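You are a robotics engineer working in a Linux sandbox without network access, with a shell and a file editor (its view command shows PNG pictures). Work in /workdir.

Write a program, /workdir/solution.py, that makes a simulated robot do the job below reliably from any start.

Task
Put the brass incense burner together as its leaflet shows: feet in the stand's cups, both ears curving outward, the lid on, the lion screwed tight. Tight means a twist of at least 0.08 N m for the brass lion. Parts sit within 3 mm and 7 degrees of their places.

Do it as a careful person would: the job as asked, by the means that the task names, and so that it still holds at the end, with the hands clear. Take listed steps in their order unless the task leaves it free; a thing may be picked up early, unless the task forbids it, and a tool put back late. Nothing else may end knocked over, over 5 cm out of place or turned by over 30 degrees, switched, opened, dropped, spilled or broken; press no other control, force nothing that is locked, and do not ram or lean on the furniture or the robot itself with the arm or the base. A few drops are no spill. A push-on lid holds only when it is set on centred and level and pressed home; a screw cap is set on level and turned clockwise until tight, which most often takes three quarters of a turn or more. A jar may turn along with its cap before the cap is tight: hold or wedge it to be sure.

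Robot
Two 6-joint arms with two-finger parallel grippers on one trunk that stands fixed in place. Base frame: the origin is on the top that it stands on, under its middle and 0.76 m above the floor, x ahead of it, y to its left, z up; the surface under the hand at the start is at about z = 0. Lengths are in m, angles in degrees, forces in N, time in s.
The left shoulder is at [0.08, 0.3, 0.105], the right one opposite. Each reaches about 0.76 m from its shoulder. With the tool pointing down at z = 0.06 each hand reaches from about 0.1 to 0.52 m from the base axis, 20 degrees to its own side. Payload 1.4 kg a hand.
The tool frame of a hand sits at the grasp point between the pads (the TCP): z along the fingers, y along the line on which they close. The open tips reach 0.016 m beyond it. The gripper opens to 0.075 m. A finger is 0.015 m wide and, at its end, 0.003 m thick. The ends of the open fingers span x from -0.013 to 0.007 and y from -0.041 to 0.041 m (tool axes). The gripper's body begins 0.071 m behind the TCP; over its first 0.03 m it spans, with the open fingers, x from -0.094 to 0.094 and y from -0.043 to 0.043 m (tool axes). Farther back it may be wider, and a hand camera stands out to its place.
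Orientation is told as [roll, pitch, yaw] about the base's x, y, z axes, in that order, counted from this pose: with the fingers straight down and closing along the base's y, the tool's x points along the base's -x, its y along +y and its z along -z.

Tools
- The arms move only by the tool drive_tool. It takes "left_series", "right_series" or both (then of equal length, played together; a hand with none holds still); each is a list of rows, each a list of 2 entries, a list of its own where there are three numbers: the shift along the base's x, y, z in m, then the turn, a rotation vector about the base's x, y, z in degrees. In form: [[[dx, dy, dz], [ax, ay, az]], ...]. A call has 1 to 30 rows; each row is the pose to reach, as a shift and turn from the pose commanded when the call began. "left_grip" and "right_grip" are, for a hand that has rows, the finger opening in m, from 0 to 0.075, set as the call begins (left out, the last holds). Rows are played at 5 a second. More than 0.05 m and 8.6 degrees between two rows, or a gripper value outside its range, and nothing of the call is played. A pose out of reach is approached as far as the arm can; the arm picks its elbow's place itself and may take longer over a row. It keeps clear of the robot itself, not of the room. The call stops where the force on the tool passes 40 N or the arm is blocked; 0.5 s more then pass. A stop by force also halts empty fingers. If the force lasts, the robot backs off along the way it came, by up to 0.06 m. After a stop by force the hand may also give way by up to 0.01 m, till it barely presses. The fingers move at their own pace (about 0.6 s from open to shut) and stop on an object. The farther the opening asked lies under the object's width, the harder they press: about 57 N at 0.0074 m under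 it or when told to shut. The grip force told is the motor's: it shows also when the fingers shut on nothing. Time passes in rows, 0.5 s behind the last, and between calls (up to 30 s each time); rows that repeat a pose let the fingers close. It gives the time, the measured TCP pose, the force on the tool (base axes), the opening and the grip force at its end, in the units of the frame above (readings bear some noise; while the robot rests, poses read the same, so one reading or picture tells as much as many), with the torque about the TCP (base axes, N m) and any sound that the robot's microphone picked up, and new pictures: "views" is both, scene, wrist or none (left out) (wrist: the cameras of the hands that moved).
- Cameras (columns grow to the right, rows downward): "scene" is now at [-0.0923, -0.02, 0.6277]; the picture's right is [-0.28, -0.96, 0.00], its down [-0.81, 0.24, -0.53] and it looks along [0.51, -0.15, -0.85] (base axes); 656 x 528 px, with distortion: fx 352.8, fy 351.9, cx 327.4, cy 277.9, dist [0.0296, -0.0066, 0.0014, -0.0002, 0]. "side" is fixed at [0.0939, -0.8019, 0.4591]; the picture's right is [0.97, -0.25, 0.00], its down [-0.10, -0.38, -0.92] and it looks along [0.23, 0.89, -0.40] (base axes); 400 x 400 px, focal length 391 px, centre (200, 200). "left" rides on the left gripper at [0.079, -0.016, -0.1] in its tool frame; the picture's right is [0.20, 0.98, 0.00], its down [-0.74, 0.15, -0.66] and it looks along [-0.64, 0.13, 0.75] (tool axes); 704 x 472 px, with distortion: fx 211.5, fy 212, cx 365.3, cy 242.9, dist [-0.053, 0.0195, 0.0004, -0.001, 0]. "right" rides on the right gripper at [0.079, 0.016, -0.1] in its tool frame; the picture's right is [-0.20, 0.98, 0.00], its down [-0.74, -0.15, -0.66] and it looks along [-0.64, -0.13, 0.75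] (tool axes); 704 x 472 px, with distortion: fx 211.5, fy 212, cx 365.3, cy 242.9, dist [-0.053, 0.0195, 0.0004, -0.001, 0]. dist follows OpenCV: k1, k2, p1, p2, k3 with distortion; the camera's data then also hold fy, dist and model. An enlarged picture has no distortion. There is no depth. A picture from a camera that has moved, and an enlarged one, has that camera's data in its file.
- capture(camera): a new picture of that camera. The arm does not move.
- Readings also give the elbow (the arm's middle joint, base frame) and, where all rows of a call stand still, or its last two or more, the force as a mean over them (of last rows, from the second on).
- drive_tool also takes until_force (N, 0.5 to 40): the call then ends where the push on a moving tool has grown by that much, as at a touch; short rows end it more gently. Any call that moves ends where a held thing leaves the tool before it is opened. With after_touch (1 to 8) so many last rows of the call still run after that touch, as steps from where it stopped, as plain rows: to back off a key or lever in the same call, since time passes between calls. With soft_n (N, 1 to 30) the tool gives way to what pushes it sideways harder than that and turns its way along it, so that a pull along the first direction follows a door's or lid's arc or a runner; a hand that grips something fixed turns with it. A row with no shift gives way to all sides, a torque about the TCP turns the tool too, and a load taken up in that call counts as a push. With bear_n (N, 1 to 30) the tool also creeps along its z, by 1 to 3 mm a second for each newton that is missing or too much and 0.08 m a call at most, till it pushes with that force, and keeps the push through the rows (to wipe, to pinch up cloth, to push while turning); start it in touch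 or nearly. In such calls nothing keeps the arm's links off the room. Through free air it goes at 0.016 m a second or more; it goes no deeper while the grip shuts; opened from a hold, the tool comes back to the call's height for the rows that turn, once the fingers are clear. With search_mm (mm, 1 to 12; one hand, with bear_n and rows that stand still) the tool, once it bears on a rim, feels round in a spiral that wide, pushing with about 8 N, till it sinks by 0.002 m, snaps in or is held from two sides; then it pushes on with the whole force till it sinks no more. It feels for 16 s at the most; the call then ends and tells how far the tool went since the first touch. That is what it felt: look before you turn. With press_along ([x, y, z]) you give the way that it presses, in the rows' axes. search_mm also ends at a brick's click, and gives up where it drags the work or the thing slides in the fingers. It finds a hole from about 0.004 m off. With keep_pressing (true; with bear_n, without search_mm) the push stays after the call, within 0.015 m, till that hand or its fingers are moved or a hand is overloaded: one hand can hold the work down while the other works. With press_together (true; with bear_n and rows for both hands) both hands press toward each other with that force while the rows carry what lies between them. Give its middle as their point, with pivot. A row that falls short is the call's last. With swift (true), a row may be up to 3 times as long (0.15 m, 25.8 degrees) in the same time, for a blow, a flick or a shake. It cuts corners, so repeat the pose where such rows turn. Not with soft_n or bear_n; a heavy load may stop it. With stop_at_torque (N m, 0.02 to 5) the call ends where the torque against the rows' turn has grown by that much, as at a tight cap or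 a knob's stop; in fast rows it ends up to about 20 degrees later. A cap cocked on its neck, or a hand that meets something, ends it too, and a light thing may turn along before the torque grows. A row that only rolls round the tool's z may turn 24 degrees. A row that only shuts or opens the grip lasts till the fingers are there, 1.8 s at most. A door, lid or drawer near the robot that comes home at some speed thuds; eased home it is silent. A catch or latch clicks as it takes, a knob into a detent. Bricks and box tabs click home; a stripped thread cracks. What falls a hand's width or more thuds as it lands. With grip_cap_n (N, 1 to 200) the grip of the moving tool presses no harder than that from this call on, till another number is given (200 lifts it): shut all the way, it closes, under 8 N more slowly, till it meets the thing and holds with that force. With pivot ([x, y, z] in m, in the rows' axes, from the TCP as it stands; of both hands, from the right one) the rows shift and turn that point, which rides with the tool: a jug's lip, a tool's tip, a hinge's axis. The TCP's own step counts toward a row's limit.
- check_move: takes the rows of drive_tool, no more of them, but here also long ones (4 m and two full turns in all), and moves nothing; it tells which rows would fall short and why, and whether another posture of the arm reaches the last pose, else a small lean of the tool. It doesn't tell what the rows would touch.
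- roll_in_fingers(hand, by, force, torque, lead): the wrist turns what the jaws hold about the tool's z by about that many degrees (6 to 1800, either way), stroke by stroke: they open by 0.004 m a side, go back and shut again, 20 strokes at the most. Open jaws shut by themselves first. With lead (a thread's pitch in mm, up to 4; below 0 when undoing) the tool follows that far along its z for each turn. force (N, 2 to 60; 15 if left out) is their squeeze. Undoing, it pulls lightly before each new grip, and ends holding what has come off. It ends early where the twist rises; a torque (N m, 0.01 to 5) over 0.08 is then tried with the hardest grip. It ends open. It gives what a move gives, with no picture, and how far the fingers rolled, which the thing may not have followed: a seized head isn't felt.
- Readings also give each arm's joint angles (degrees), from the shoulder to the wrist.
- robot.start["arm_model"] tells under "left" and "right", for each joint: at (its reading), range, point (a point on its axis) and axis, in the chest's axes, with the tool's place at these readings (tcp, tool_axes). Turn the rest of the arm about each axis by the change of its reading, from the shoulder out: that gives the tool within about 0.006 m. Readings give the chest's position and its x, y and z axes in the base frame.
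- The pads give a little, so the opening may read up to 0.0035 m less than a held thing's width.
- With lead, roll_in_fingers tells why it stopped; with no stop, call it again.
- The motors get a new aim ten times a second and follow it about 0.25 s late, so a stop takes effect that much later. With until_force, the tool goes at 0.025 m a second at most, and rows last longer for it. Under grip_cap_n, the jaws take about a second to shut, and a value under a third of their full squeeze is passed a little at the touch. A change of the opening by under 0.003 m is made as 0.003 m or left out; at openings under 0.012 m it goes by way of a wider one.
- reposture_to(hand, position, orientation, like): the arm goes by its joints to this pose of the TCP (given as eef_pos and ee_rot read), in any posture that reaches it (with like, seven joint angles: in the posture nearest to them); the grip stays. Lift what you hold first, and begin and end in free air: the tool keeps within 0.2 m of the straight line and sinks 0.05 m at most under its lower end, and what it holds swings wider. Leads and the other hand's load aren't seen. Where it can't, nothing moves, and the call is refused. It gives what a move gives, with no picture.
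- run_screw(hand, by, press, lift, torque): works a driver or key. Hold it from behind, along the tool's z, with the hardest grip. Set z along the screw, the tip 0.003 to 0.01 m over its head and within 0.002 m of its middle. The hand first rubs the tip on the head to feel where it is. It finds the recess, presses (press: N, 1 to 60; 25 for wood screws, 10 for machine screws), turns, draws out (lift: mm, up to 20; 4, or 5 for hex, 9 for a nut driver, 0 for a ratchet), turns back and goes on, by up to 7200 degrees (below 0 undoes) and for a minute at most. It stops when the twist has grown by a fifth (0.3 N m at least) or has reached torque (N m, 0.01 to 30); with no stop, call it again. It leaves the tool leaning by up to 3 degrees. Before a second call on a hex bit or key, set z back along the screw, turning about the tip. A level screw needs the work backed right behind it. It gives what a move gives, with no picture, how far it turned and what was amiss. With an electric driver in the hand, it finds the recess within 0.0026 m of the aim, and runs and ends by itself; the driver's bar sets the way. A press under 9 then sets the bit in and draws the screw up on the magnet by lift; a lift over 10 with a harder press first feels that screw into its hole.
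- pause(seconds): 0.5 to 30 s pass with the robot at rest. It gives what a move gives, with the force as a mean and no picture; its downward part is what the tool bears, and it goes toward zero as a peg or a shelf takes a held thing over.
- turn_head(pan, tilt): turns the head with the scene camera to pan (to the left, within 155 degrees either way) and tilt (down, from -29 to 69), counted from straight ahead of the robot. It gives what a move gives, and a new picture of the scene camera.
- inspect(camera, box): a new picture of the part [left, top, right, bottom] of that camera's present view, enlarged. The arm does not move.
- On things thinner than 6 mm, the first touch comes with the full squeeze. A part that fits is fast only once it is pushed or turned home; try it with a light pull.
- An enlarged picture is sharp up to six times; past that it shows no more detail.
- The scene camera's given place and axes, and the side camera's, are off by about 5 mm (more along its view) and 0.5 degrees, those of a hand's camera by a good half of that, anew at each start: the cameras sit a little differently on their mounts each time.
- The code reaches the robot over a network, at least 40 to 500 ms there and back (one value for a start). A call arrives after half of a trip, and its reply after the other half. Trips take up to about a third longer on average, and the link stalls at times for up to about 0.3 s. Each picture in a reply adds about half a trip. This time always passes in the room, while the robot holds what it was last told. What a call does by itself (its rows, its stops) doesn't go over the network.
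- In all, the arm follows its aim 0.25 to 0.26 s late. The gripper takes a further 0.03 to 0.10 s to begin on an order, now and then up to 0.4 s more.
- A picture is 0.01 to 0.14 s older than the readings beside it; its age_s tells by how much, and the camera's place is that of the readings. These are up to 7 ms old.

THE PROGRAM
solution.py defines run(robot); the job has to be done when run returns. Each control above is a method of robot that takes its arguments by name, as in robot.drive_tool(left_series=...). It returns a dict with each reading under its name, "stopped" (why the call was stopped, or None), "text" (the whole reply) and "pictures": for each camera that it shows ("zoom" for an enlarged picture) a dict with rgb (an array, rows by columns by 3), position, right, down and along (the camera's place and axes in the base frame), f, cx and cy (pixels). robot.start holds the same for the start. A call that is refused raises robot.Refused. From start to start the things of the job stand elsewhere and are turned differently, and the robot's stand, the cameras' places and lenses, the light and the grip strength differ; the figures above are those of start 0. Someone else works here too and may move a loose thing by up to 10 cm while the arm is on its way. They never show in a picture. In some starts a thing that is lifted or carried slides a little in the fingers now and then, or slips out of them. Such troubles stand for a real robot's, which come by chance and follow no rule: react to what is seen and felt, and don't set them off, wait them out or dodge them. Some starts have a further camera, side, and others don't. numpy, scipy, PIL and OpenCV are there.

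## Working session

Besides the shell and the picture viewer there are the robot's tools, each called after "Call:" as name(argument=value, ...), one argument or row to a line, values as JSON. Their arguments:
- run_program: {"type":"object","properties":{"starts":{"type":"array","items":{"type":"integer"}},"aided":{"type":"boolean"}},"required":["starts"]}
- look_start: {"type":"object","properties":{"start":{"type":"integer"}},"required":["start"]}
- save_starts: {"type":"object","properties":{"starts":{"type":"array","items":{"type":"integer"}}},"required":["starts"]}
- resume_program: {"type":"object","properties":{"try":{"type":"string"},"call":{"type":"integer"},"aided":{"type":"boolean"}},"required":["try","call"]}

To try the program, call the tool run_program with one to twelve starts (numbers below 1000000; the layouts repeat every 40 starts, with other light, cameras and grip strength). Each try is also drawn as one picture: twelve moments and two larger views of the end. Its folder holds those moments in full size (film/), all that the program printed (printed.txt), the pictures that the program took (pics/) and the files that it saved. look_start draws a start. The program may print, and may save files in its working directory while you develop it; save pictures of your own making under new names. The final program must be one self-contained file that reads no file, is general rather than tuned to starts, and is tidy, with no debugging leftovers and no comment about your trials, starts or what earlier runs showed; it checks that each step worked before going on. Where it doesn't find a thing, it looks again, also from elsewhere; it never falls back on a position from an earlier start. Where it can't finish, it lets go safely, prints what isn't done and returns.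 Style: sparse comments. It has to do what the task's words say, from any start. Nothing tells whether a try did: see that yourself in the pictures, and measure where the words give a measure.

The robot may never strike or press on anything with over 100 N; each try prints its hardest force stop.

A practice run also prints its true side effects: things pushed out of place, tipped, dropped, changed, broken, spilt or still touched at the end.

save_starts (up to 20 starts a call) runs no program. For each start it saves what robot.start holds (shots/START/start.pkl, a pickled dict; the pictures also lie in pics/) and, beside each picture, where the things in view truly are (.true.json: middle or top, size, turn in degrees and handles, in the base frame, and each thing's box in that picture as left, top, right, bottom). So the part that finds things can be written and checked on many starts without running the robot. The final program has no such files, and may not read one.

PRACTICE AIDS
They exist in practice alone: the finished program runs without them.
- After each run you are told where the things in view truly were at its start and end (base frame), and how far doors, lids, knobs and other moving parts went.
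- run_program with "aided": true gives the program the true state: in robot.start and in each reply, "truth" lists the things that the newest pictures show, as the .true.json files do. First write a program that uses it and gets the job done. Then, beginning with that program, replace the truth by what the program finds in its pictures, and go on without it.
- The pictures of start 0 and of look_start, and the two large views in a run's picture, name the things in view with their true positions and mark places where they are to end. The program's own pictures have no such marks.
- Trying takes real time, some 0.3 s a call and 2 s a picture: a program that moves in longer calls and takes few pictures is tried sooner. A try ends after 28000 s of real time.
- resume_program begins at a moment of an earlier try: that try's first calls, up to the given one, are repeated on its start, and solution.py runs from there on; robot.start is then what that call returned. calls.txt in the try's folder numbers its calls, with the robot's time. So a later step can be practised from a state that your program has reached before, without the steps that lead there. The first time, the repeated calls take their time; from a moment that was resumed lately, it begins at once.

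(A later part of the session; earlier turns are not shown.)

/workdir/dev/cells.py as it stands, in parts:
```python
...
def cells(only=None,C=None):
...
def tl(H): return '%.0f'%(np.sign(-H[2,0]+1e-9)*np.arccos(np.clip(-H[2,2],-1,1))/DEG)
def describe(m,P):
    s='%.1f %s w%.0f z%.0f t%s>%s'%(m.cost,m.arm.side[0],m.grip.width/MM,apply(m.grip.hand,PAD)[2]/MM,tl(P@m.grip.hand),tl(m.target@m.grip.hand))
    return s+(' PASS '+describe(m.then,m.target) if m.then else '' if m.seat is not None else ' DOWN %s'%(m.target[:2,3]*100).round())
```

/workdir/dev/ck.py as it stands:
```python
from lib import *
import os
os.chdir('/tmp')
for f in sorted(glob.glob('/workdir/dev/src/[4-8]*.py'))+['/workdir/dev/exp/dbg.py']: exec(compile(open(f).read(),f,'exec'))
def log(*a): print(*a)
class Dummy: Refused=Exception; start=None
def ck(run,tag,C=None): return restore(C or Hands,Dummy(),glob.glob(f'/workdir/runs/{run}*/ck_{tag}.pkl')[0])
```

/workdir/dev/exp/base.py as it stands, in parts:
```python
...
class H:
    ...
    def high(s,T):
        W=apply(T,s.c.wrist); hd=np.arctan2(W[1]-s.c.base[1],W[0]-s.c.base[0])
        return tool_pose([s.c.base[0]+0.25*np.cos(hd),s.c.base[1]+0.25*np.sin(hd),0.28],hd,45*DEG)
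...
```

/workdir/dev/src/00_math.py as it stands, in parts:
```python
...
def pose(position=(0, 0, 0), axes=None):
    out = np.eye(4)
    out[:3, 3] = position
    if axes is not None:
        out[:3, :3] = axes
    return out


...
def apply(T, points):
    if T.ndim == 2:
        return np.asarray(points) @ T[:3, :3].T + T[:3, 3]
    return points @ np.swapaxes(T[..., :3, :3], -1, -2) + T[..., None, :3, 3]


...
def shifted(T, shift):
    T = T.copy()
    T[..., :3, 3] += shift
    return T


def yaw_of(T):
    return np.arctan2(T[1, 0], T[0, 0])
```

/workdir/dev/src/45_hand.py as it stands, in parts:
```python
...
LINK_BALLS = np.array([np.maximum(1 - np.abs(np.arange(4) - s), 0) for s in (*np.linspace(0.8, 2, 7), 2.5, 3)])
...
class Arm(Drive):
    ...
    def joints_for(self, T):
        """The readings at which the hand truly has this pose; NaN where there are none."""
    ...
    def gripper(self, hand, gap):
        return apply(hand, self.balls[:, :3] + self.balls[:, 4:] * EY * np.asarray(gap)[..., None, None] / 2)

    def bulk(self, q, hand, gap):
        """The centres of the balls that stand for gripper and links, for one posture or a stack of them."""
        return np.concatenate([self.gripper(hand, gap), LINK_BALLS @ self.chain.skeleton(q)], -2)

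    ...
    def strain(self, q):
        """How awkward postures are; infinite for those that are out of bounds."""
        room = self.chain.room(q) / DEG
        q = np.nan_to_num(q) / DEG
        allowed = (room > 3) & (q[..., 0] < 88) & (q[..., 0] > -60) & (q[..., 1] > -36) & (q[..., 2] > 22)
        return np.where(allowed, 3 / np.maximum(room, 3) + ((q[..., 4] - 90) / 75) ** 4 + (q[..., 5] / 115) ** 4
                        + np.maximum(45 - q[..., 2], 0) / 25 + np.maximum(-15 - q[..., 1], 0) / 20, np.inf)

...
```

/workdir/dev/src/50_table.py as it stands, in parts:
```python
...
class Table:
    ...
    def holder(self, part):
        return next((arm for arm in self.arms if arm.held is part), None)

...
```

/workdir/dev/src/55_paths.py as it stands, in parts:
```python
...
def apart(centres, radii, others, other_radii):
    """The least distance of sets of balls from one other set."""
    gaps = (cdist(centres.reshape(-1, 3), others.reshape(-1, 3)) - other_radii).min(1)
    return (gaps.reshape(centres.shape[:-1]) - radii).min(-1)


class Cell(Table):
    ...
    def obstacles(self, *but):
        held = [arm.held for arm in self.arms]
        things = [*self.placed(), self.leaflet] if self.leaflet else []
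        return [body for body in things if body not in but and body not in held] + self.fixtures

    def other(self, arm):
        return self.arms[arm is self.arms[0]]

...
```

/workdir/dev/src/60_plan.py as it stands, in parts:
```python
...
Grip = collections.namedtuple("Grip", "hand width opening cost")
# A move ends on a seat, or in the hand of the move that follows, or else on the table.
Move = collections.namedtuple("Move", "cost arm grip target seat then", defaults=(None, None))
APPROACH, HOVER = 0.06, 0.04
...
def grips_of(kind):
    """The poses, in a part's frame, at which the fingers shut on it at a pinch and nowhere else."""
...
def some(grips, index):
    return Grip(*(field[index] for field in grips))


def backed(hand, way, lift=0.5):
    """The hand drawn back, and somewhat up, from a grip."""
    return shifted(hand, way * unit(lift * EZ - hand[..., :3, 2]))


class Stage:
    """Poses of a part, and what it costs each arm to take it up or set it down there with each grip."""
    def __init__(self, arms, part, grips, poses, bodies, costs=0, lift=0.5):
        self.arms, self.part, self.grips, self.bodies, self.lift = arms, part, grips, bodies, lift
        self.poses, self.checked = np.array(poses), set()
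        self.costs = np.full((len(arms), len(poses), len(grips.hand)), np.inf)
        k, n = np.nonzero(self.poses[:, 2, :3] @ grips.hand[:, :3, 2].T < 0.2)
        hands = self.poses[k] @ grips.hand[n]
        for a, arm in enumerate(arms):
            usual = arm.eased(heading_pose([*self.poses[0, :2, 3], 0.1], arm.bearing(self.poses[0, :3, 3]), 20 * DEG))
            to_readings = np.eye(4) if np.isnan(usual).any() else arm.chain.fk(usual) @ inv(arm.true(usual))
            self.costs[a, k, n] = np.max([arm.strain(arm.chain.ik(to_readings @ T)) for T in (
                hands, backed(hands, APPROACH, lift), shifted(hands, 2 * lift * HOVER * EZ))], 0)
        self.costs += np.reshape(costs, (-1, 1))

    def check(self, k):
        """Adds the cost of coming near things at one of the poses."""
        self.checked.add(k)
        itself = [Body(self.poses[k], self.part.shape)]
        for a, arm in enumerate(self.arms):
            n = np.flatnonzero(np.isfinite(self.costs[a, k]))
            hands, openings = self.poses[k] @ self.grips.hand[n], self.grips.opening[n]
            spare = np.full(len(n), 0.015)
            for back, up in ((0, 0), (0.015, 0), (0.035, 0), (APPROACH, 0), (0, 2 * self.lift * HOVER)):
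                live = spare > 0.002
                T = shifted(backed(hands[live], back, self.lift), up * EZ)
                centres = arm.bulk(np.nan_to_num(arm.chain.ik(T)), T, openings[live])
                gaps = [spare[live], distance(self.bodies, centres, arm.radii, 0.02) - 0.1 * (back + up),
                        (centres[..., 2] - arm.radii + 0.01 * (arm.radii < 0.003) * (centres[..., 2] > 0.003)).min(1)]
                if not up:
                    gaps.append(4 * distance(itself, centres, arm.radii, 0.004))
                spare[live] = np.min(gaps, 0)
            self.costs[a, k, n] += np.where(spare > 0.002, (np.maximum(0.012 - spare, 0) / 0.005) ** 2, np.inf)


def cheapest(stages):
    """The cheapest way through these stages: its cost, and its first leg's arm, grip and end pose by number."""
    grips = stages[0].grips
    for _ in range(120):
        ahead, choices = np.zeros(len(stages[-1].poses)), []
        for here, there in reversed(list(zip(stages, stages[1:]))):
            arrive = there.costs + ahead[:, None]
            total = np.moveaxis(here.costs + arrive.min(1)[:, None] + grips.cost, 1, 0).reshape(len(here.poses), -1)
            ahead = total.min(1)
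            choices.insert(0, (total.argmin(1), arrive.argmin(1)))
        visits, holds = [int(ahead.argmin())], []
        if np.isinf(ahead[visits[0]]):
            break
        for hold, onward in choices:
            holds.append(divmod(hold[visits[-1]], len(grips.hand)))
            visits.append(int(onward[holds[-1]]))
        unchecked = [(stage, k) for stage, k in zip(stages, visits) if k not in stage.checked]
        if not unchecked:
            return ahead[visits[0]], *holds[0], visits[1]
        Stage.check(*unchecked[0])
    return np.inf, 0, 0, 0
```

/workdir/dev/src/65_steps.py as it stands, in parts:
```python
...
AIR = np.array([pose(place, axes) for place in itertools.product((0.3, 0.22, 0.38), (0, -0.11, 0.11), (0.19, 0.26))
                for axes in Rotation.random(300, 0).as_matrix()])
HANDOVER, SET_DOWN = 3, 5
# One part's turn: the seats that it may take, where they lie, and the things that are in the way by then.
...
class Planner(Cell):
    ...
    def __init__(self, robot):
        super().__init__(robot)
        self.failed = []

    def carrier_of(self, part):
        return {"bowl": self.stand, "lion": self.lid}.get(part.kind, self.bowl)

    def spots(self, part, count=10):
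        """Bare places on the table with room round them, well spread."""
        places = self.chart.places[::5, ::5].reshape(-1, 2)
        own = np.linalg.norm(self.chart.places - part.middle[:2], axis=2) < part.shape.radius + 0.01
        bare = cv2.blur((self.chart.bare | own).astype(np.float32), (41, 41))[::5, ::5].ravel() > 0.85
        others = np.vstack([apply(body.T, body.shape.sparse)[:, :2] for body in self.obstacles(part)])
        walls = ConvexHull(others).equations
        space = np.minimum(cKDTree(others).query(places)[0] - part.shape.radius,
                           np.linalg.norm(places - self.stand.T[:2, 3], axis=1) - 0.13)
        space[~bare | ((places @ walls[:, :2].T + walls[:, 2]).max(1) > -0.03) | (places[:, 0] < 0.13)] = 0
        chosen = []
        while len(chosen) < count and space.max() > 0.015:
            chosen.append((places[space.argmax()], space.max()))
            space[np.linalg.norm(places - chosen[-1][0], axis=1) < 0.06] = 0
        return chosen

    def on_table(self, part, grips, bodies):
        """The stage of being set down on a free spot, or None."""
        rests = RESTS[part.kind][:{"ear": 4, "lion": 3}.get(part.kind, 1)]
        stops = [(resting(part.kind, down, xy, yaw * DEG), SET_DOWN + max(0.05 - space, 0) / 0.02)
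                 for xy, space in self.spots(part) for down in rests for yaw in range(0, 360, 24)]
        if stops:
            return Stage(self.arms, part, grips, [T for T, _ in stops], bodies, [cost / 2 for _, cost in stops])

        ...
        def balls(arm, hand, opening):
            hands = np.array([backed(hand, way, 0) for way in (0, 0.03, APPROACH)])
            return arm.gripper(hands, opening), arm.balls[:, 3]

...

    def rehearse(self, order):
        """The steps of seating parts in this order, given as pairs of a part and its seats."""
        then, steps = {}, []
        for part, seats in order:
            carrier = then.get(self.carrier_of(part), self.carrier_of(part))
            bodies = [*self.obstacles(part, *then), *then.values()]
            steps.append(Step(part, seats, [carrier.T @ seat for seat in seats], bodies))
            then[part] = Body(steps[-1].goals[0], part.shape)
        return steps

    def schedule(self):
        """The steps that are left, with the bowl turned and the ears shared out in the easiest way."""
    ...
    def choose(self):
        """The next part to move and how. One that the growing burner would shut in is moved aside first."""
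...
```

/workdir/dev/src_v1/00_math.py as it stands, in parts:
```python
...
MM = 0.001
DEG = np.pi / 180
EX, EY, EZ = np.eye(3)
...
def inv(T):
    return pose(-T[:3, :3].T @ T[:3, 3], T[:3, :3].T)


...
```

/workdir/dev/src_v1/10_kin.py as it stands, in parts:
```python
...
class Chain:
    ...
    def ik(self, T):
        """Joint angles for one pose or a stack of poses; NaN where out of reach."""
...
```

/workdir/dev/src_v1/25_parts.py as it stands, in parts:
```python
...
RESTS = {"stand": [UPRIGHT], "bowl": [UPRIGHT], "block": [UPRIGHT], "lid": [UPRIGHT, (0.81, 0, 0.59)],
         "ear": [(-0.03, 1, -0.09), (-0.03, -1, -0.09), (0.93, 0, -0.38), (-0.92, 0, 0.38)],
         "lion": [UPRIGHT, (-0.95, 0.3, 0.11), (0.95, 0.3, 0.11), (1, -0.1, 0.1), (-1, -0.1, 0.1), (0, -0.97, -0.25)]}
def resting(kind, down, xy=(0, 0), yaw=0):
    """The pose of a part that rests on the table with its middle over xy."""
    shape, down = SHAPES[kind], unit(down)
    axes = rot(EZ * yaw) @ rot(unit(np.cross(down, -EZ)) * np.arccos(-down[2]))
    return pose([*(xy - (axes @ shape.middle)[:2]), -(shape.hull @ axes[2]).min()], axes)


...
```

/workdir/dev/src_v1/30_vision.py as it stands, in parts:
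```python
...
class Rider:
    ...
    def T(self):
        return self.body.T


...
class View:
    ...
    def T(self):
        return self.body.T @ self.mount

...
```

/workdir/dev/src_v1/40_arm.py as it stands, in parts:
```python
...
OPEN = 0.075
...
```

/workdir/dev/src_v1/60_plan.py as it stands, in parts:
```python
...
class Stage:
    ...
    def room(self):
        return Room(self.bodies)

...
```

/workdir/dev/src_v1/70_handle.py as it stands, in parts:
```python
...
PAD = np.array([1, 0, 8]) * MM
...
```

```bash
cd /workdir/dev && export OMP_NUM_THREADS=1 OPENBLAS_NUM_THREADS=1; cat > t33.py <<'EOF'
from cells import *
n,c=next(cells([2],Planner)); g=grips_of('ear'); pad=apply(g.hand,PAD[None])[:,0]/MM
print(c.arms[0].chain.limits/DEG, len(c.arms[0].balls))
low=np.flatnonzero(pad[:,2]<32); high=np.flatnonzero((g.width>.025))
print(len(low),len(high),[(w,z,int(((g.width==w)&(abs(pad[:,2]-z)<5)).sum())) for w in set(g.width) for z in (9,25,40,55)])
AIR2=np.array([pose(place, axes) for place in itertools.product((0.3, 0.2, 0.4), (0, -0.13, 0.13), (0.19, 0.28,0.36)) for axes in Rotation.random(500, 1).as_matrix()])
t0=time.time(); pair=np.zeros((len(low),len(high))); L,R=c.arms
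for i,n in enumerate(low):
    ours=L.gripper(np.array([backed(g.hand[n],w,0) for w in (0,.03,.06)]),g.opening[n]); th=R.gripper(g.hand[high],g.opening[high])
    pair[i]=apart(th,L.balls[:,3],ours[0],L.balls[:,3])
print('pair',time.time()-t0,(pair>.008).mean())
for A in (AIR,AIR2):
    t0=time.time(); s=Stage(c.arms,c.ears[0],some(g,np.r_[low,high]),A,[],0,0); C=s.costs.astype(np.float32); t1=time.time()
    H=np.array([(C[0][:,i,None]+C[1][:,len(low):]).min(0) for i in range(len(low))])
    ok=pair>.008
    print(len(A),'%.1f %.1f'%(t1-t0,time.time()-t1),'finite',np.isfinite(H[ok]).mean(),'<1.5',(H[ok]<1.5).mean(),'<3',(H[ok]<3).mean())
    if A is AIR2 or 1:
        def ang(h): z=h[:3,2]; return np.arctan2(z[0],-z[2])/DEG
        sel=[j for j,m in enumerate(high) if g.cost[m]==0 and -70<ang(g.hand[m])<100]; sel=sorted(sel,key=lambda j:(np.sign(g.hand[high[j]][1,1]),ang(g.hand[high[j]])))[::2]
        print(' '*24,' '.join('%4.0f'%ang(g.hand[high[j]]) for j in sel)); print(' '*24,' '.join('%4s'%tl(g.hand[high[j]]) for j in sel))
        for i,n in enumerate(low):
            h=g.hand[n]
            if g.width[n]<.012 and pad[n,2]<15 and abs(h[2,2])<.6 and i%4==0: print('z',h[:3,2].round(1),'x%+.0f'%h[2,0],' '.join('%4.1f'%H[i,j] if ok[i,j] else '   x' for j in sel))
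EOF
python3 t33.py
```

```text
[[-148.  173.]
 [ -88.  118.]
 [   2.  175.]
 [ -88.   88.]
 [   2.  178.]
 [-118.  118.]] 183
128 134 [(np.float64(0.03), 9, 0), (np.float64(0.03), 25, 0), (np.float64(0.03), 40, 0), (np.float64(0.03), 55, 134), (np.float64(0.011), 9, 44), (np.float64(0.011), 25, 40), (np.float64(0.011), 40, 23), (np.float64(0.011), 55, 15), (np.float64(0.018000000000000002), 9, 44), (np.float64(0.018000000000000002), 25, 0), (np.float64(0.018000000000000002), 40, 0), (np.float64(0.018000000000000002), 55, 0)]
pair 3.5931599140167236 0.5373717350746269
5400 4.8 0.1 finite 0.7919062601714224 <1.5 0.43604209612672234 <3 0.7406965390040143
                          -68  -52  -36  -20   -4   12   28   44   60   76   92  -60  -44  -28  -12    4   20   36   52   68   84
                           68   52   36   20    4  -12  -28  -44  -60  -76  -92  -60  -44  -28  -12    4   20   36   52   68   84
z [ 0.  -1.   0.3] x-1  2.4  2.4  2.8  inf  inf  inf  inf  2.4  1.3    x    x  1.3  0.6  1.0  0.8  0.6  0.4  0.3  0.2  0.2  0.2
z [ 0.   0.9 -0.4] x+1  inf  inf  1.2    x    x    x    x    x  0.5    x    x  inf  inf  inf  inf    x    x    x    x    x    x
z [0.  1.  0.2] x+1  inf  inf  1.0  0.4  0.5  0.6  0.3  0.4  0.5  0.3    x  inf  inf  inf  inf  inf  2.2  1.7  1.9  2.4  2.1
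z [0.  0.8 0.6] x-1  1.0  inf  1.2  1.5  0.8  0.7  0.6  0.7  1.0    x    x  inf  inf  inf  inf  inf  2.0  1.4  1.7  1.9  2.5
z [0. 1. 0.] x-1  0.3  0.9  0.5    x    x    x    x    x    x    x    x    x  inf  inf  inf    x  2.5    x    x    x    x
z [ 0.  -1.  -0.1] x+1  1.8  1.5  1.6  2.4  3.4  inf  inf  inf  inf    x    x  0.5  0.6  0.5  0.7  1.2  1.6  2.1  inf  inf  2.3
z [ 0.  -0.9  0.4] x+1  1.3  1.3  1.8  inf  inf  2.7  inf  2.6  2.3  3.8    x  0.5  0.8  1.2  1.2  1.1  1.1  1.1  inf  2.4  1.5
13500 12.8 0.3 finite 0.9142888141477704 <1.5 0.523163719214495 <3 0.859064771617663
                          -68  -52  -36  -20   -4   12   28   44   60   76   92  -60  -44  -28  -12    4   20   36   52   68   84
                           68   52   36   20    4  -12  -28  -44  -60  -76  -92  -60  -44  -28  -12    4   20   36   52   68   84
z [ 0.  -1.   0.3] x-1  inf  2.1  1.9  2.5  2.3  2.6  2.1  1.5  1.2    x    x  1.2  0.7  0.5  0.5  0.4  0.3  0.2  0.2  0.2  0.2
z [ 0.   0.9 -0.4] x+1  2.8  1.7  1.1    x    x    x    x    x  0.3    x    x  2.7  1.9  1.7  1.4    x    x    x    x    x    x
z [0.  1.  0.2] x+1  1.5  1.1  0.9  0.9  0.5  0.4  0.4  0.3  0.4  0.2    x  3.5  3.3  2.1  2.1  3.0  2.1  inf  1.4  1.2  1.2
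z [0.  0.8 0.6] x-1  0.3  0.4  0.4  0.6  1.0  0.9  0.8  1.2  1.5    x    x  1.4  1.9  2.6  3.1  3.8  inf  inf  2.1  1.7  1.9
z [0. 1. 0.] x-1  0.2  0.2  0.3    x    x    x    x    x    x    x    x    x  1.4  1.7  1.5    x  1.9    x    x    x    x
z [ 0.  -1.  -0.1] x+1  1.5  1.1  1.6  1.4  2.4  1.9  1.5  1.6  inf    x    x  0.2  0.3  0.3  0.3  0.4  0.7  0.7  0.8  1.3  1.3
z [ 0.  -0.9  0.4] x+1  1.6  2.1  1.9  2.5  3.5  3.0  2.6  2.7  inf  inf    x  0.3  0.4  0.5  0.5  0.6  0.6  0.7  1.0  2.1  1.8
```

```bash
cd /workdir/dev && export OMP_NUM_THREADS=1 OPENBLAS_NUM_THREADS=1; python3 - <<'EOF'
def sub(f,a,b,n=1):
    s=open(f).read(); assert a in s,(f,a); open(f,'w').write(s.replace(a,b) if n==0 else s.replace(a,b,n))
f='src/60_plan.py'
sub(f,'''# A move ends on a seat, or in the hand of the move that follows, or else on the table.
Move = collections.namedtuple("Move", "cost arm grip target seat then", defaults=(None, None))''','''# A move ends on a seat, or in the other hand with the grip taken, or else on the table.
Move = collections.namedtuple("Move", "cost arm grip target seat taken", defaults=(None, None))''')
sub(f,'''def backed(''','''def nearest_grip(kind, hand):
    hands = grips_of(kind).hand
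    return int(np.argmin(np.linalg.norm(apply(hands, PAD + 0.02 * np.eye(3)) - apply(hand, PAD + 0.02 * np.eye(3)),
                                        axis=2).sum(1)))


def backed(''')
sub(f,'''        Stage.check(*unchecked[0])''','''        Stage.check(*min(unchecked, key=lambda visit: len(visit[0].poses)))''')
sub(f,'''            self.costs[a, k, n] = np.max([arm.strain(arm.chain.ik(to_readings @ T)) for T in (
                hands, backed(hands, APPROACH, lift), shifted(hands, 2 * lift * HOVER * EZ))], 0)''','''            ways = [hands, backed(hands, APPROACH, lift), shifted(hands, HOVER * EZ)][:3 if lift else 2]
            self.costs[a, k, n] = np.max([arm.strain(arm.chain.ik(to_readings @ T)) for T in ways], 0)''')
sub(f,'''(0, 2 * self.lift * HOVER)):''','''(0, HOVER if self.lift else 0)):''')
s=open('src/65_steps.py').read()
a=s.index('AIR = '); b=s.index('HANDOVER, SET')
s=s[:a]+'''AIR = np.array([pose(place, axes) for place in itertools.product((0.3, 0.21, 0.39), (0, -0.12, 0.12), (0.19, 0.28))
                for axes in Rotation.random(400, int(1000 * sum(place))).as_matrix()])
'''+s[b:]
s=s.replace('''        walls = ConvexHull(others).equations
''','''        on_table = [apply(body.T, body.shape.hull) for body in self.obstacles(self.leaflet)]
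        walls = ConvexHull(np.vstack([*on_table, apply(self.leaflet.T, [0.21 * EX, -0.21 * EX])])[:, :2]).equations
''')
a=s.index('    def on_table'); b=s.index('    def rehearse')
s=s[:a]+'''    def stage(self, part, poses, bodies, costs=0):
        return Stage(self.arms, part, grips_of(part.kind), poses, bodies, costs)

    def on_table(self, part, bodies):
        """The stage of being set down on a free spot, or None."""
        rests = RESTS[part.kind][:{"ear": 4, "lion": 3}.get(part.kind, 1)]
        stops = [(resting(part.kind, down, xy, yaw * DEG), SET_DOWN + max(0.05 - space, 0) / 0.02)
                 for xy, space in self.spots(part) for down in rests for yaw in range(0, 360, 24)]
        if stops:
            return self.stage(part, [T for T, _ in stops], bodies, [cost / 2 for _, cost in stops])

    def at_start(self, part, bodies):
        """The stage of being taken up, or of being in a hand already."""
        stage, arm = self.stage(part, [part.T], bodies), self.holder(part)
        if arm:
            stage.checked.add(0)
            stage.costs[:] = np.inf
            stage.costs[self.arms.index(arm), 0, nearest_grip(part.kind, inv(arm.hold))] = 0
        else:
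            stage.costs[:, 0] += self.shunned[part]
        return stage

    @functools.cached_property
    def passing(self):
        """What it costs to pass an ear between the hands, for each grip of the left and each grip of the right."""
        grips, (left, right) = grips_of("ear"), self.arms
        low = apply(grips.hand, PAD[None])[:, 0, 2] < 0.032
        hands = np.stack([backed(grips.hand, way, 0) for way in (0, 0.04)], 1)
        ours, theirs = (arm.gripper(hands, grips.opening[:, None])[:, :, ::2] for arm in self.arms)
        radii = left.balls[::2, 3]
        crowding, reach = np.full((2, len(low), len(low)), np.inf)
        for n in range(len(low)):
            m = np.flatnonzero(grips.width > 0.025 if low[n] else low & (grips.width[n] > 0.025))
            gap = apart(theirs[m], radii, ours[n], np.tile(radii, 2)).min(1)
            crowding[n, m] = np.where(gap > 0.01, np.maximum(0.022 - gap, 0) / 0.006, np.inf)
        for poses in np.split(AIR, 18):
            costs = Stage(self.arms, self.ears[0], grips, poses, [], poses[:, 2, 3], 0).costs
            for n, column in enumerate(costs[0].T):
                k = np.isfinite(column)
                reach[n] = np.minimum(reach[n], (column[k, None] + costs[1, k]).min(0, initial=np.inf))
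        return HANDOVER + np.array([reach + crowding, (reach + crowding).T])

    def at_goal(self, step):
        """The stage of being seated, at once (direct) or, for an ear, after passing from hand to hand."""
        stage = self.stage(step.part, step.goals, step.bodies)
        stage.direct = stage.costs
        if step.part.kind == "ear":
            stage.check(0)
            for _ in range(2):
                stage.passed = self.passing + (stage.costs[::-1] + stage.grips.cost)
                stage.costs = np.minimum(stage.direct, stage.passed.min(2)[:, None])
        return stage

    def meeting(self, part, a, n, m):
        """A pose in the air at which arm a can pass a part from grip n to the other arm's grip m, or None."""
        grips = some(grips_of(part.kind), [m, n] if a else [n, m])
        air = Stage(self.arms, part, grips, AIR, self.obstacles(part), AIR[:, 2, 3], 0)
        for _ in range(150):
            total = air.costs[0, :, 0] + air.costs[1, :, 1]
            k = total.argmin()
            if np.isinf(total[k]):
                break
            if k not in air.checked:
                air.check(k)
                continue
            postures = [arm.joints_for(AIR[k] @ hand) for arm, hand in zip(self.arms, grips.hand)]
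            if all(arm.chain.room(q) > 2 * DEG for arm, q in zip(self.arms, postures)):
                bulks = [arm.bulk(q, AIR[k] @ hand, OPEN) for arm, q, hand in zip(self.arms, postures, grips.hand)]
                radii, links = self.arms[0].radii, slice(-len(LINK_BALLS), None)
                if min(apart(one[links], radii[links], two, radii) for one, two in (bulks, bulks[::-1])) > 0.02:
                    return AIR[k]
            air.costs[0, k] = np.inf

    def estimate(self, step):
        return cheapest([self.at_start(step.part, step.bodies), self.at_goal(step)])[0]

    def straight(self, step):
        """The best move toward a part's seat that does not set it down, or None."""
        start, end = self.at_start(step.part, step.bodies), self.at_goal(step)
        for _ in range(20):
            cost, a, n, k = cheapest([start, end])
            move = Move(cost, self.arms[a], some(start.grips, n), step.goals[k], step.seats[k])
            if np.isinf(cost) or end.costs[a, k, n] == end.direct[a, k, n]:
                return move if np.isfinite(cost) else None
            m = end.passed[a, n].argmin()
            place = self.meeting(step.part, a, n, m)
            if place is not None:
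                return move._replace(target=place, seat=None, taken=some(start.grips, m))
            end.passed[a, n, m] = np.inf
            end.costs[a, k, n] = min(end.direct[a, k, n], end.passed[a, n].min())

    def detour(self, step):
        """The best move that sets a part down where it is easier to seat from when its turn comes, or None."""
        start = self.at_start(step.part, self.obstacles(step.part))
        table, end = self.on_table(step.part, [*start.bodies, *step.bodies]), self.at_goal(step)
        for stages in ([start, table, end], [start, table, table, end]) if table else ():
            cost, a, n, k = cheapest(stages)
            if np.isfinite(cost):
                return Move(cost, self.arms[a], some(start.grips, n), table.poses[k])

'''+s[b:]
s=s.replace('self.failed = []','self.shunned = {part: 0 for part in self.parts}')
open('src/65_steps.py','w').write(s)
sub('cells.py',"""    return s+(' PASS '+describe(m.then,m.target) if m.then else""","""    return s+(' PASS@%s'%(m.target[:3,3]*100).round().astype(int) if m.taken else""")
EOF
cat > t31.py <<'EOF'
from cells import *
def play_out(c,out):
    for k in range(14):
        if c.lion.home: break
        try: p,m=c.choose()
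        except Trouble as e:
            st=c.schedule()[0]; p=st.part; out.append('%s NONE'%p.kind); m=Move(0,c.arms[0],0,st.goals[0],st.seats[0])
        else: out.append('%s %s'%(p.kind,describe(m,p.T)))
        p.T=m.target
        for a in c.arms: a.held=None
        if m.taken: b=c.other(m.arm); b.held,b.hold=p,inv(m.taken.hand)
        elif m.seat is None: p.detours+=1
        else: p.carrier,p.seat,p.home=c.carrier_of(p),m.seat,True
if __name__=='__main__':
  for n,c in cells([int(a) for a in sys.argv[1:]],Planner):
    out=[]; t0=time.time(); play_out(c,out)
    print(n,'%.0fs'%(time.time()-t0),' | '.join(out),flush=True)
EOF
(python3 t31.py $(seq 0 14) > o1.txt 2>&1 &) ; python3 t31.py $(seq 15 29) > o2.txt 2>&1; sleep 5; cat o1.txt o2.txt | sed 's/lid [01]\.[0-9] [^|]*|//; s/bowl [01]\.[0-9] [^|]*|//; s/ear 0\.[0-4] . w30[^|]*|/e|/g'
```

```text
0 28s ear 12.8 r w11 z52 t24>23 DOWN [17. 11.] |  e| ear 6.7 l w11 z9 t2>-87 PASS@[39  0 19] | ear 0.5 r w30 z57 t-52>36 |  lion 2.1 r w24 z4 t-19>76
1 22s  e| ear 7.1 l w11 z9 t9>-59 PASS@[30 12 19] | e|  lion 1.5 l w24 z5 t34>-60
2 18s  ear 8.1 l w11 z8 t23>72 PASS@[21  0 19] | e| ear 0.7 r w30 z57 t26>28 |  lion 0.3 l w24 z4 t-5>92
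3 20s  e| ear 9.9 r w30 z58 t58>-43 PASS@[ 39 -12  19] | ear 4.9 l w11 z8 t-83>56 PASS@[39 12 19] | e|  lion 0.6 l w24 z4 t4>100
4 24s lion 5.8 r w24 z4 t18>20 DOWN [12.  7.] |  ear 7.7 r w11 z25 t9>-60 PASS@[30  0 19] | e| e|  lion 0.4 l w24 z4 t13>100
5 24s lion 5.5 l w24 z5 t34>36 DOWN [ 22. -24.] |  e| ear 7.2 r w11 z25 t1>-58 PASS@[30  0 28] | e|  lion 0.4 r w24 z4 t-20>76
6 26s lion 5.9 r w24 z4 t-11>-12 DOWN [ 14. -10.] |  e| ear 6.3 l w11 z9 t9>-59 PASS@[30 12 19] | e|  lion 0.5 r w24 z4 t-20>76
7 21s  ear 6.0 r w11 z9 t2>59 PASS@[30 12 19] | e| e|  lion 3.2 l w24 z4 t4>100
8 18s  e| ear NONE |  lion 0.7 l w24 z11 t44>44
9 24s  ear 5.7 r w11 z9 t2>59 PASS@[30 12 19] | e| e|  lion 6.9 l w24 z4 t12>13 DOWN [31. 13.] | lion 1.6 l w24 z4 t-20>76
10 19s  e| ear 9.8 r w30 z58 t58>-43 PASS@[ 39 -12  19] | ear 4.8 l w11 z8 t-83>56 PASS@[39 12 19] | e|  lion 0.7 r w24 z4 t-21>76
11 22s ear 12.8 r w11 z39 t32>31 DOWN [17.  7.] |  e| ear 6.6 l w11 z9 t2>29 PASS@[39  0 19] | ear 0.5 r w30 z57 t-77>36 |  lion 1.4 r w24 z4 t-22>76
12 19s  e| ear 6.5 r w11 z8 t-31>-54 PASS@[ 39 -12  19] | ear 1.4 l w30 z57 t74>-36 |  lion 1.7 l w24 z4 t-21>76
13 17s  e| ear 7.9 l w11 z10 t33>34 PASS@[39 12 19] | ear 0.9 r w30 z58 t73>76 |  lion 0.8 l w24 z4 t13>100
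14 18s  e| e|  lion 2.1 l w24 z11 t-36>-36
15 26s lion 5.9 r w24 z4 t10>12 DOWN [15. 15.] |  e| ear 9.6 r w30 z57 t18>101 PASS@[39  0 19] | ear 5.0 l w18 z9 t53>58 PASS@[ 39 -12  19] | e|  lion 0.6 l w24 z4 t-20>76
16 22s  e| ear 8.6 r w11 z26 t17>-54 PASS@[39  0 19] | ear 1.6 l w30 z57 t37>-36 |  lion 1.5 r w24 z4 t-5>92
17 22s  e| ear 9.7 r w30 z58 t58>-43 PASS@[ 39 -12  19] | ear 4.8 l w11 z8 t-83>56 PASS@[39 12 19] | e|  lion 2.2 r w24 z4 t-6>92
18 16s  e| ear 9.5 r w30 z56 t3>46 PASS@[39  0 19] | ear 4.9 l w11 z8 t53>56 PASS@[39 12 19] | e|  lion 1.2 r w24 z4 t-21>76
19 20s  e| ear 6.4 l w11 z10 t17>50 PASS@[39  0 19] | ear 1.0 r w30 z58 t-66>92 |  lion 1.1 r w24 z4 t-5>92
20 24s ear 13.0 r w11 z52 t32>31 DOWN [15. -2.] |  ear 3.0 r w11 z26 t25>-60 | ear 6.2 l w11 z9 t9>-59 PASS@[30 12 19] | e|  lion 0.5 l w24 z4 t4>100
21 19s  e| ear 7.3 l w11 z10 t25>30 PASS@[30 12 19] | ear 1.2 r w30 z58 t84>100 |  lion 2.4 l w24 z4 t-8>92
22 22s ear 10.2 r w30 z55 t28>28 DOWN [ 19. -17.] |  e| ear 3.8 r w18 z9 t-28>84 |  lion 1.4 r w24 z5 t45>-52
23 21s lion 5.4 r w24 z11 t44>44 DOWN [20. 31.] |  ear 1.6 l w30 z58 t58>60 | e|  lion 0.2 r w24 z11 t44>44
24 19s  e| ear 10.1 l w11 z8 t23>72 PASS@[21  0 19] | e|  lion 2.2 r w24 z4 t-21>76
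25 16s  e| ear 6.5 l w11 z9 t3>29 PASS@[39  0 19] | e|  lion 0.8 r w24 z4 t-17>84
26 27s lion 5.6 l w24 z5 t36>36 DOWN [ 12. -10.] |  ear 8.2 r w18 z9 t28>-63 PASS@[ 39 -12  19] | e| ear 9.6 r w30 z57 t18>97 PASS@[30 12 19] | ear 5.1 l w18 z9 t42>58 PASS@[ 39 -12  19] | e|  lion 0.5 r w24 z4 t-4>92
27 17s  e| ear 9.7 r w30 z58 t58>-43 PASS@[ 39 -12  19] | ear 4.8 l w11 z8 t-83>56 PASS@[39 12 19] | e|  lion 0.7 r w24 z4 t-20>76
28 39s ear 12.7 l w11 z39 t23>23 DOWN [14. -6.] | ear 13.5 r w11 z53 t17>17 DOWN [41. -7.] | lion 5.8 l w24 z4 t12>12 DOWN [13. -0.] |  ear 6.0 r w11 z9 t2>-67 PASS@[30 12 19] | e| ear 5.6 r w11 z9 t2>-50 PASS@[ 39 -12  19] | e|  lion 0.4 r w24 z4 t12>100
29 34s ear 12.8 r w11 z52 t32>31 DOWN [14.  9.] | lion 6.5 r w24 z4 t23>20 DOWN [11. -8.] |  e| ear 6.2 l w11 z9 t2>29 PASS@[39  0 19] | e|  lion 1.0 r w24 z4 t-20>76
```

```bash
cd /workdir/dev && export OMP_NUM_THREADS=1 OPENBLAS_NUM_THREADS=1; cat > t32.py <<'EOF'
from cells import *
for n,c in cells([8],Planner):
    print([(p.kind,(p.middle*100).round()) for p in c.parts])
    for k in range(10):
        S=c.schedule(); print([(s.part.kind,round(float(c.estimate(s)),1),round(yaw_of(s.goals[0])/DEG)) for s in S])
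        try: p,m=c.choose()
        except Trouble: break
        print(p.kind,describe(m,p.T)); p.T=m.target
        for a in c.arms: a.held=None
        if m.taken: b=c.other(m.arm); b.held,b.hold=p,inv(m.taken.hand)
        elif m.seat is None: p.detours+=1
        else: p.carrier,p.seat,p.home=c.carrier_of(p),m.seat,True
    st=S[0]; g=grips_of('ear'); e=c.at_goal(st)
    for a in (0,1):
        m=np.flatnonzero(np.isfinite(e.direct[a,0])); print('goal',a,[(int(g.width[i]/MM),int(apply(g.hand[i],PAD)[2]/MM),tl(g.hand[i]),round(float(e.direct[a,0,i]),1)) for i in m])
    s=c.at_start(st.part,st.bodies); print('unchecked',np.isfinite(s.costs).sum((1,2))); s.check(0)
    for a in (0,1):
        m=np.flatnonzero(np.isfinite(s.costs[a,0])); print('start',a,[(int(g.width[i]/MM),int(apply(g.hand[i],PAD)[2]/MM),tl(st.part.T@g.hand[i]),round(float(s.costs[a,0,i]),1),round(float(e.costs[a,0,i]),1)) for i in m][:12])
EOF
python3 t32.py
```

```text
[('stand', array([ 17., -10.,   2.])), ('bowl', array([ 39., -27.,   5.])), ('lid', array([26.,  3.,  3.])), ('block', array([ 48., -19.,   1.])), ('ear', array([ 47., -16.,   5.])), ('ear', array([34., -4.,  1.])), ('lion', array([ 25., -19.,   2.]))]
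[('bowl', 0.5, 44), ('ear', 0.3, 44), ('ear', inf, -136), ('lid', 0.2, 44), ('lion', 0.7, 44)]
bowl 0.5 r w58 z98 t20>20
[('ear', 0.3, 44), ('ear', inf, -136), ('lid', 0.2, 44), ('lion', 0.7, 44)]
ear 0.3 r w30 z57 t26>28
[('ear', inf, -136), ('lid', 0.2, 44), ('lion', 0.7, 44)]
goal 0 []
goal 1 []
unchecked [35 25]
start 0 [(11, 8, '15', 0.9, inf), (11, 24, '24', 1.3, inf), (11, 40, '16', 1.2, inf), (11, 40, '8', 0.8, inf), (11, 53, '17', 0.8, inf), (11, 52, '9', 0.4, inf), (11, 52, '2', 0.7, inf)]
start 1 [(11, 8, '8', 0.6, inf), (11, 9, '-2', 0.2, inf), (11, 24, '16', 0.1, inf), (11, 24, '8', 0.1, inf), (11, 38, '48', 2.0, inf), (11, 38, '40', 0.1, inf), (11, 39, '32', 0.1, inf), (11, 39, '24', 0.1, inf), (11, 39, '16', 0.1, inf), (11, 51, '47', 0.6, inf), (11, 51, '39', 0.1, inf), (11, 51, '31', 0.1, inf)]
```

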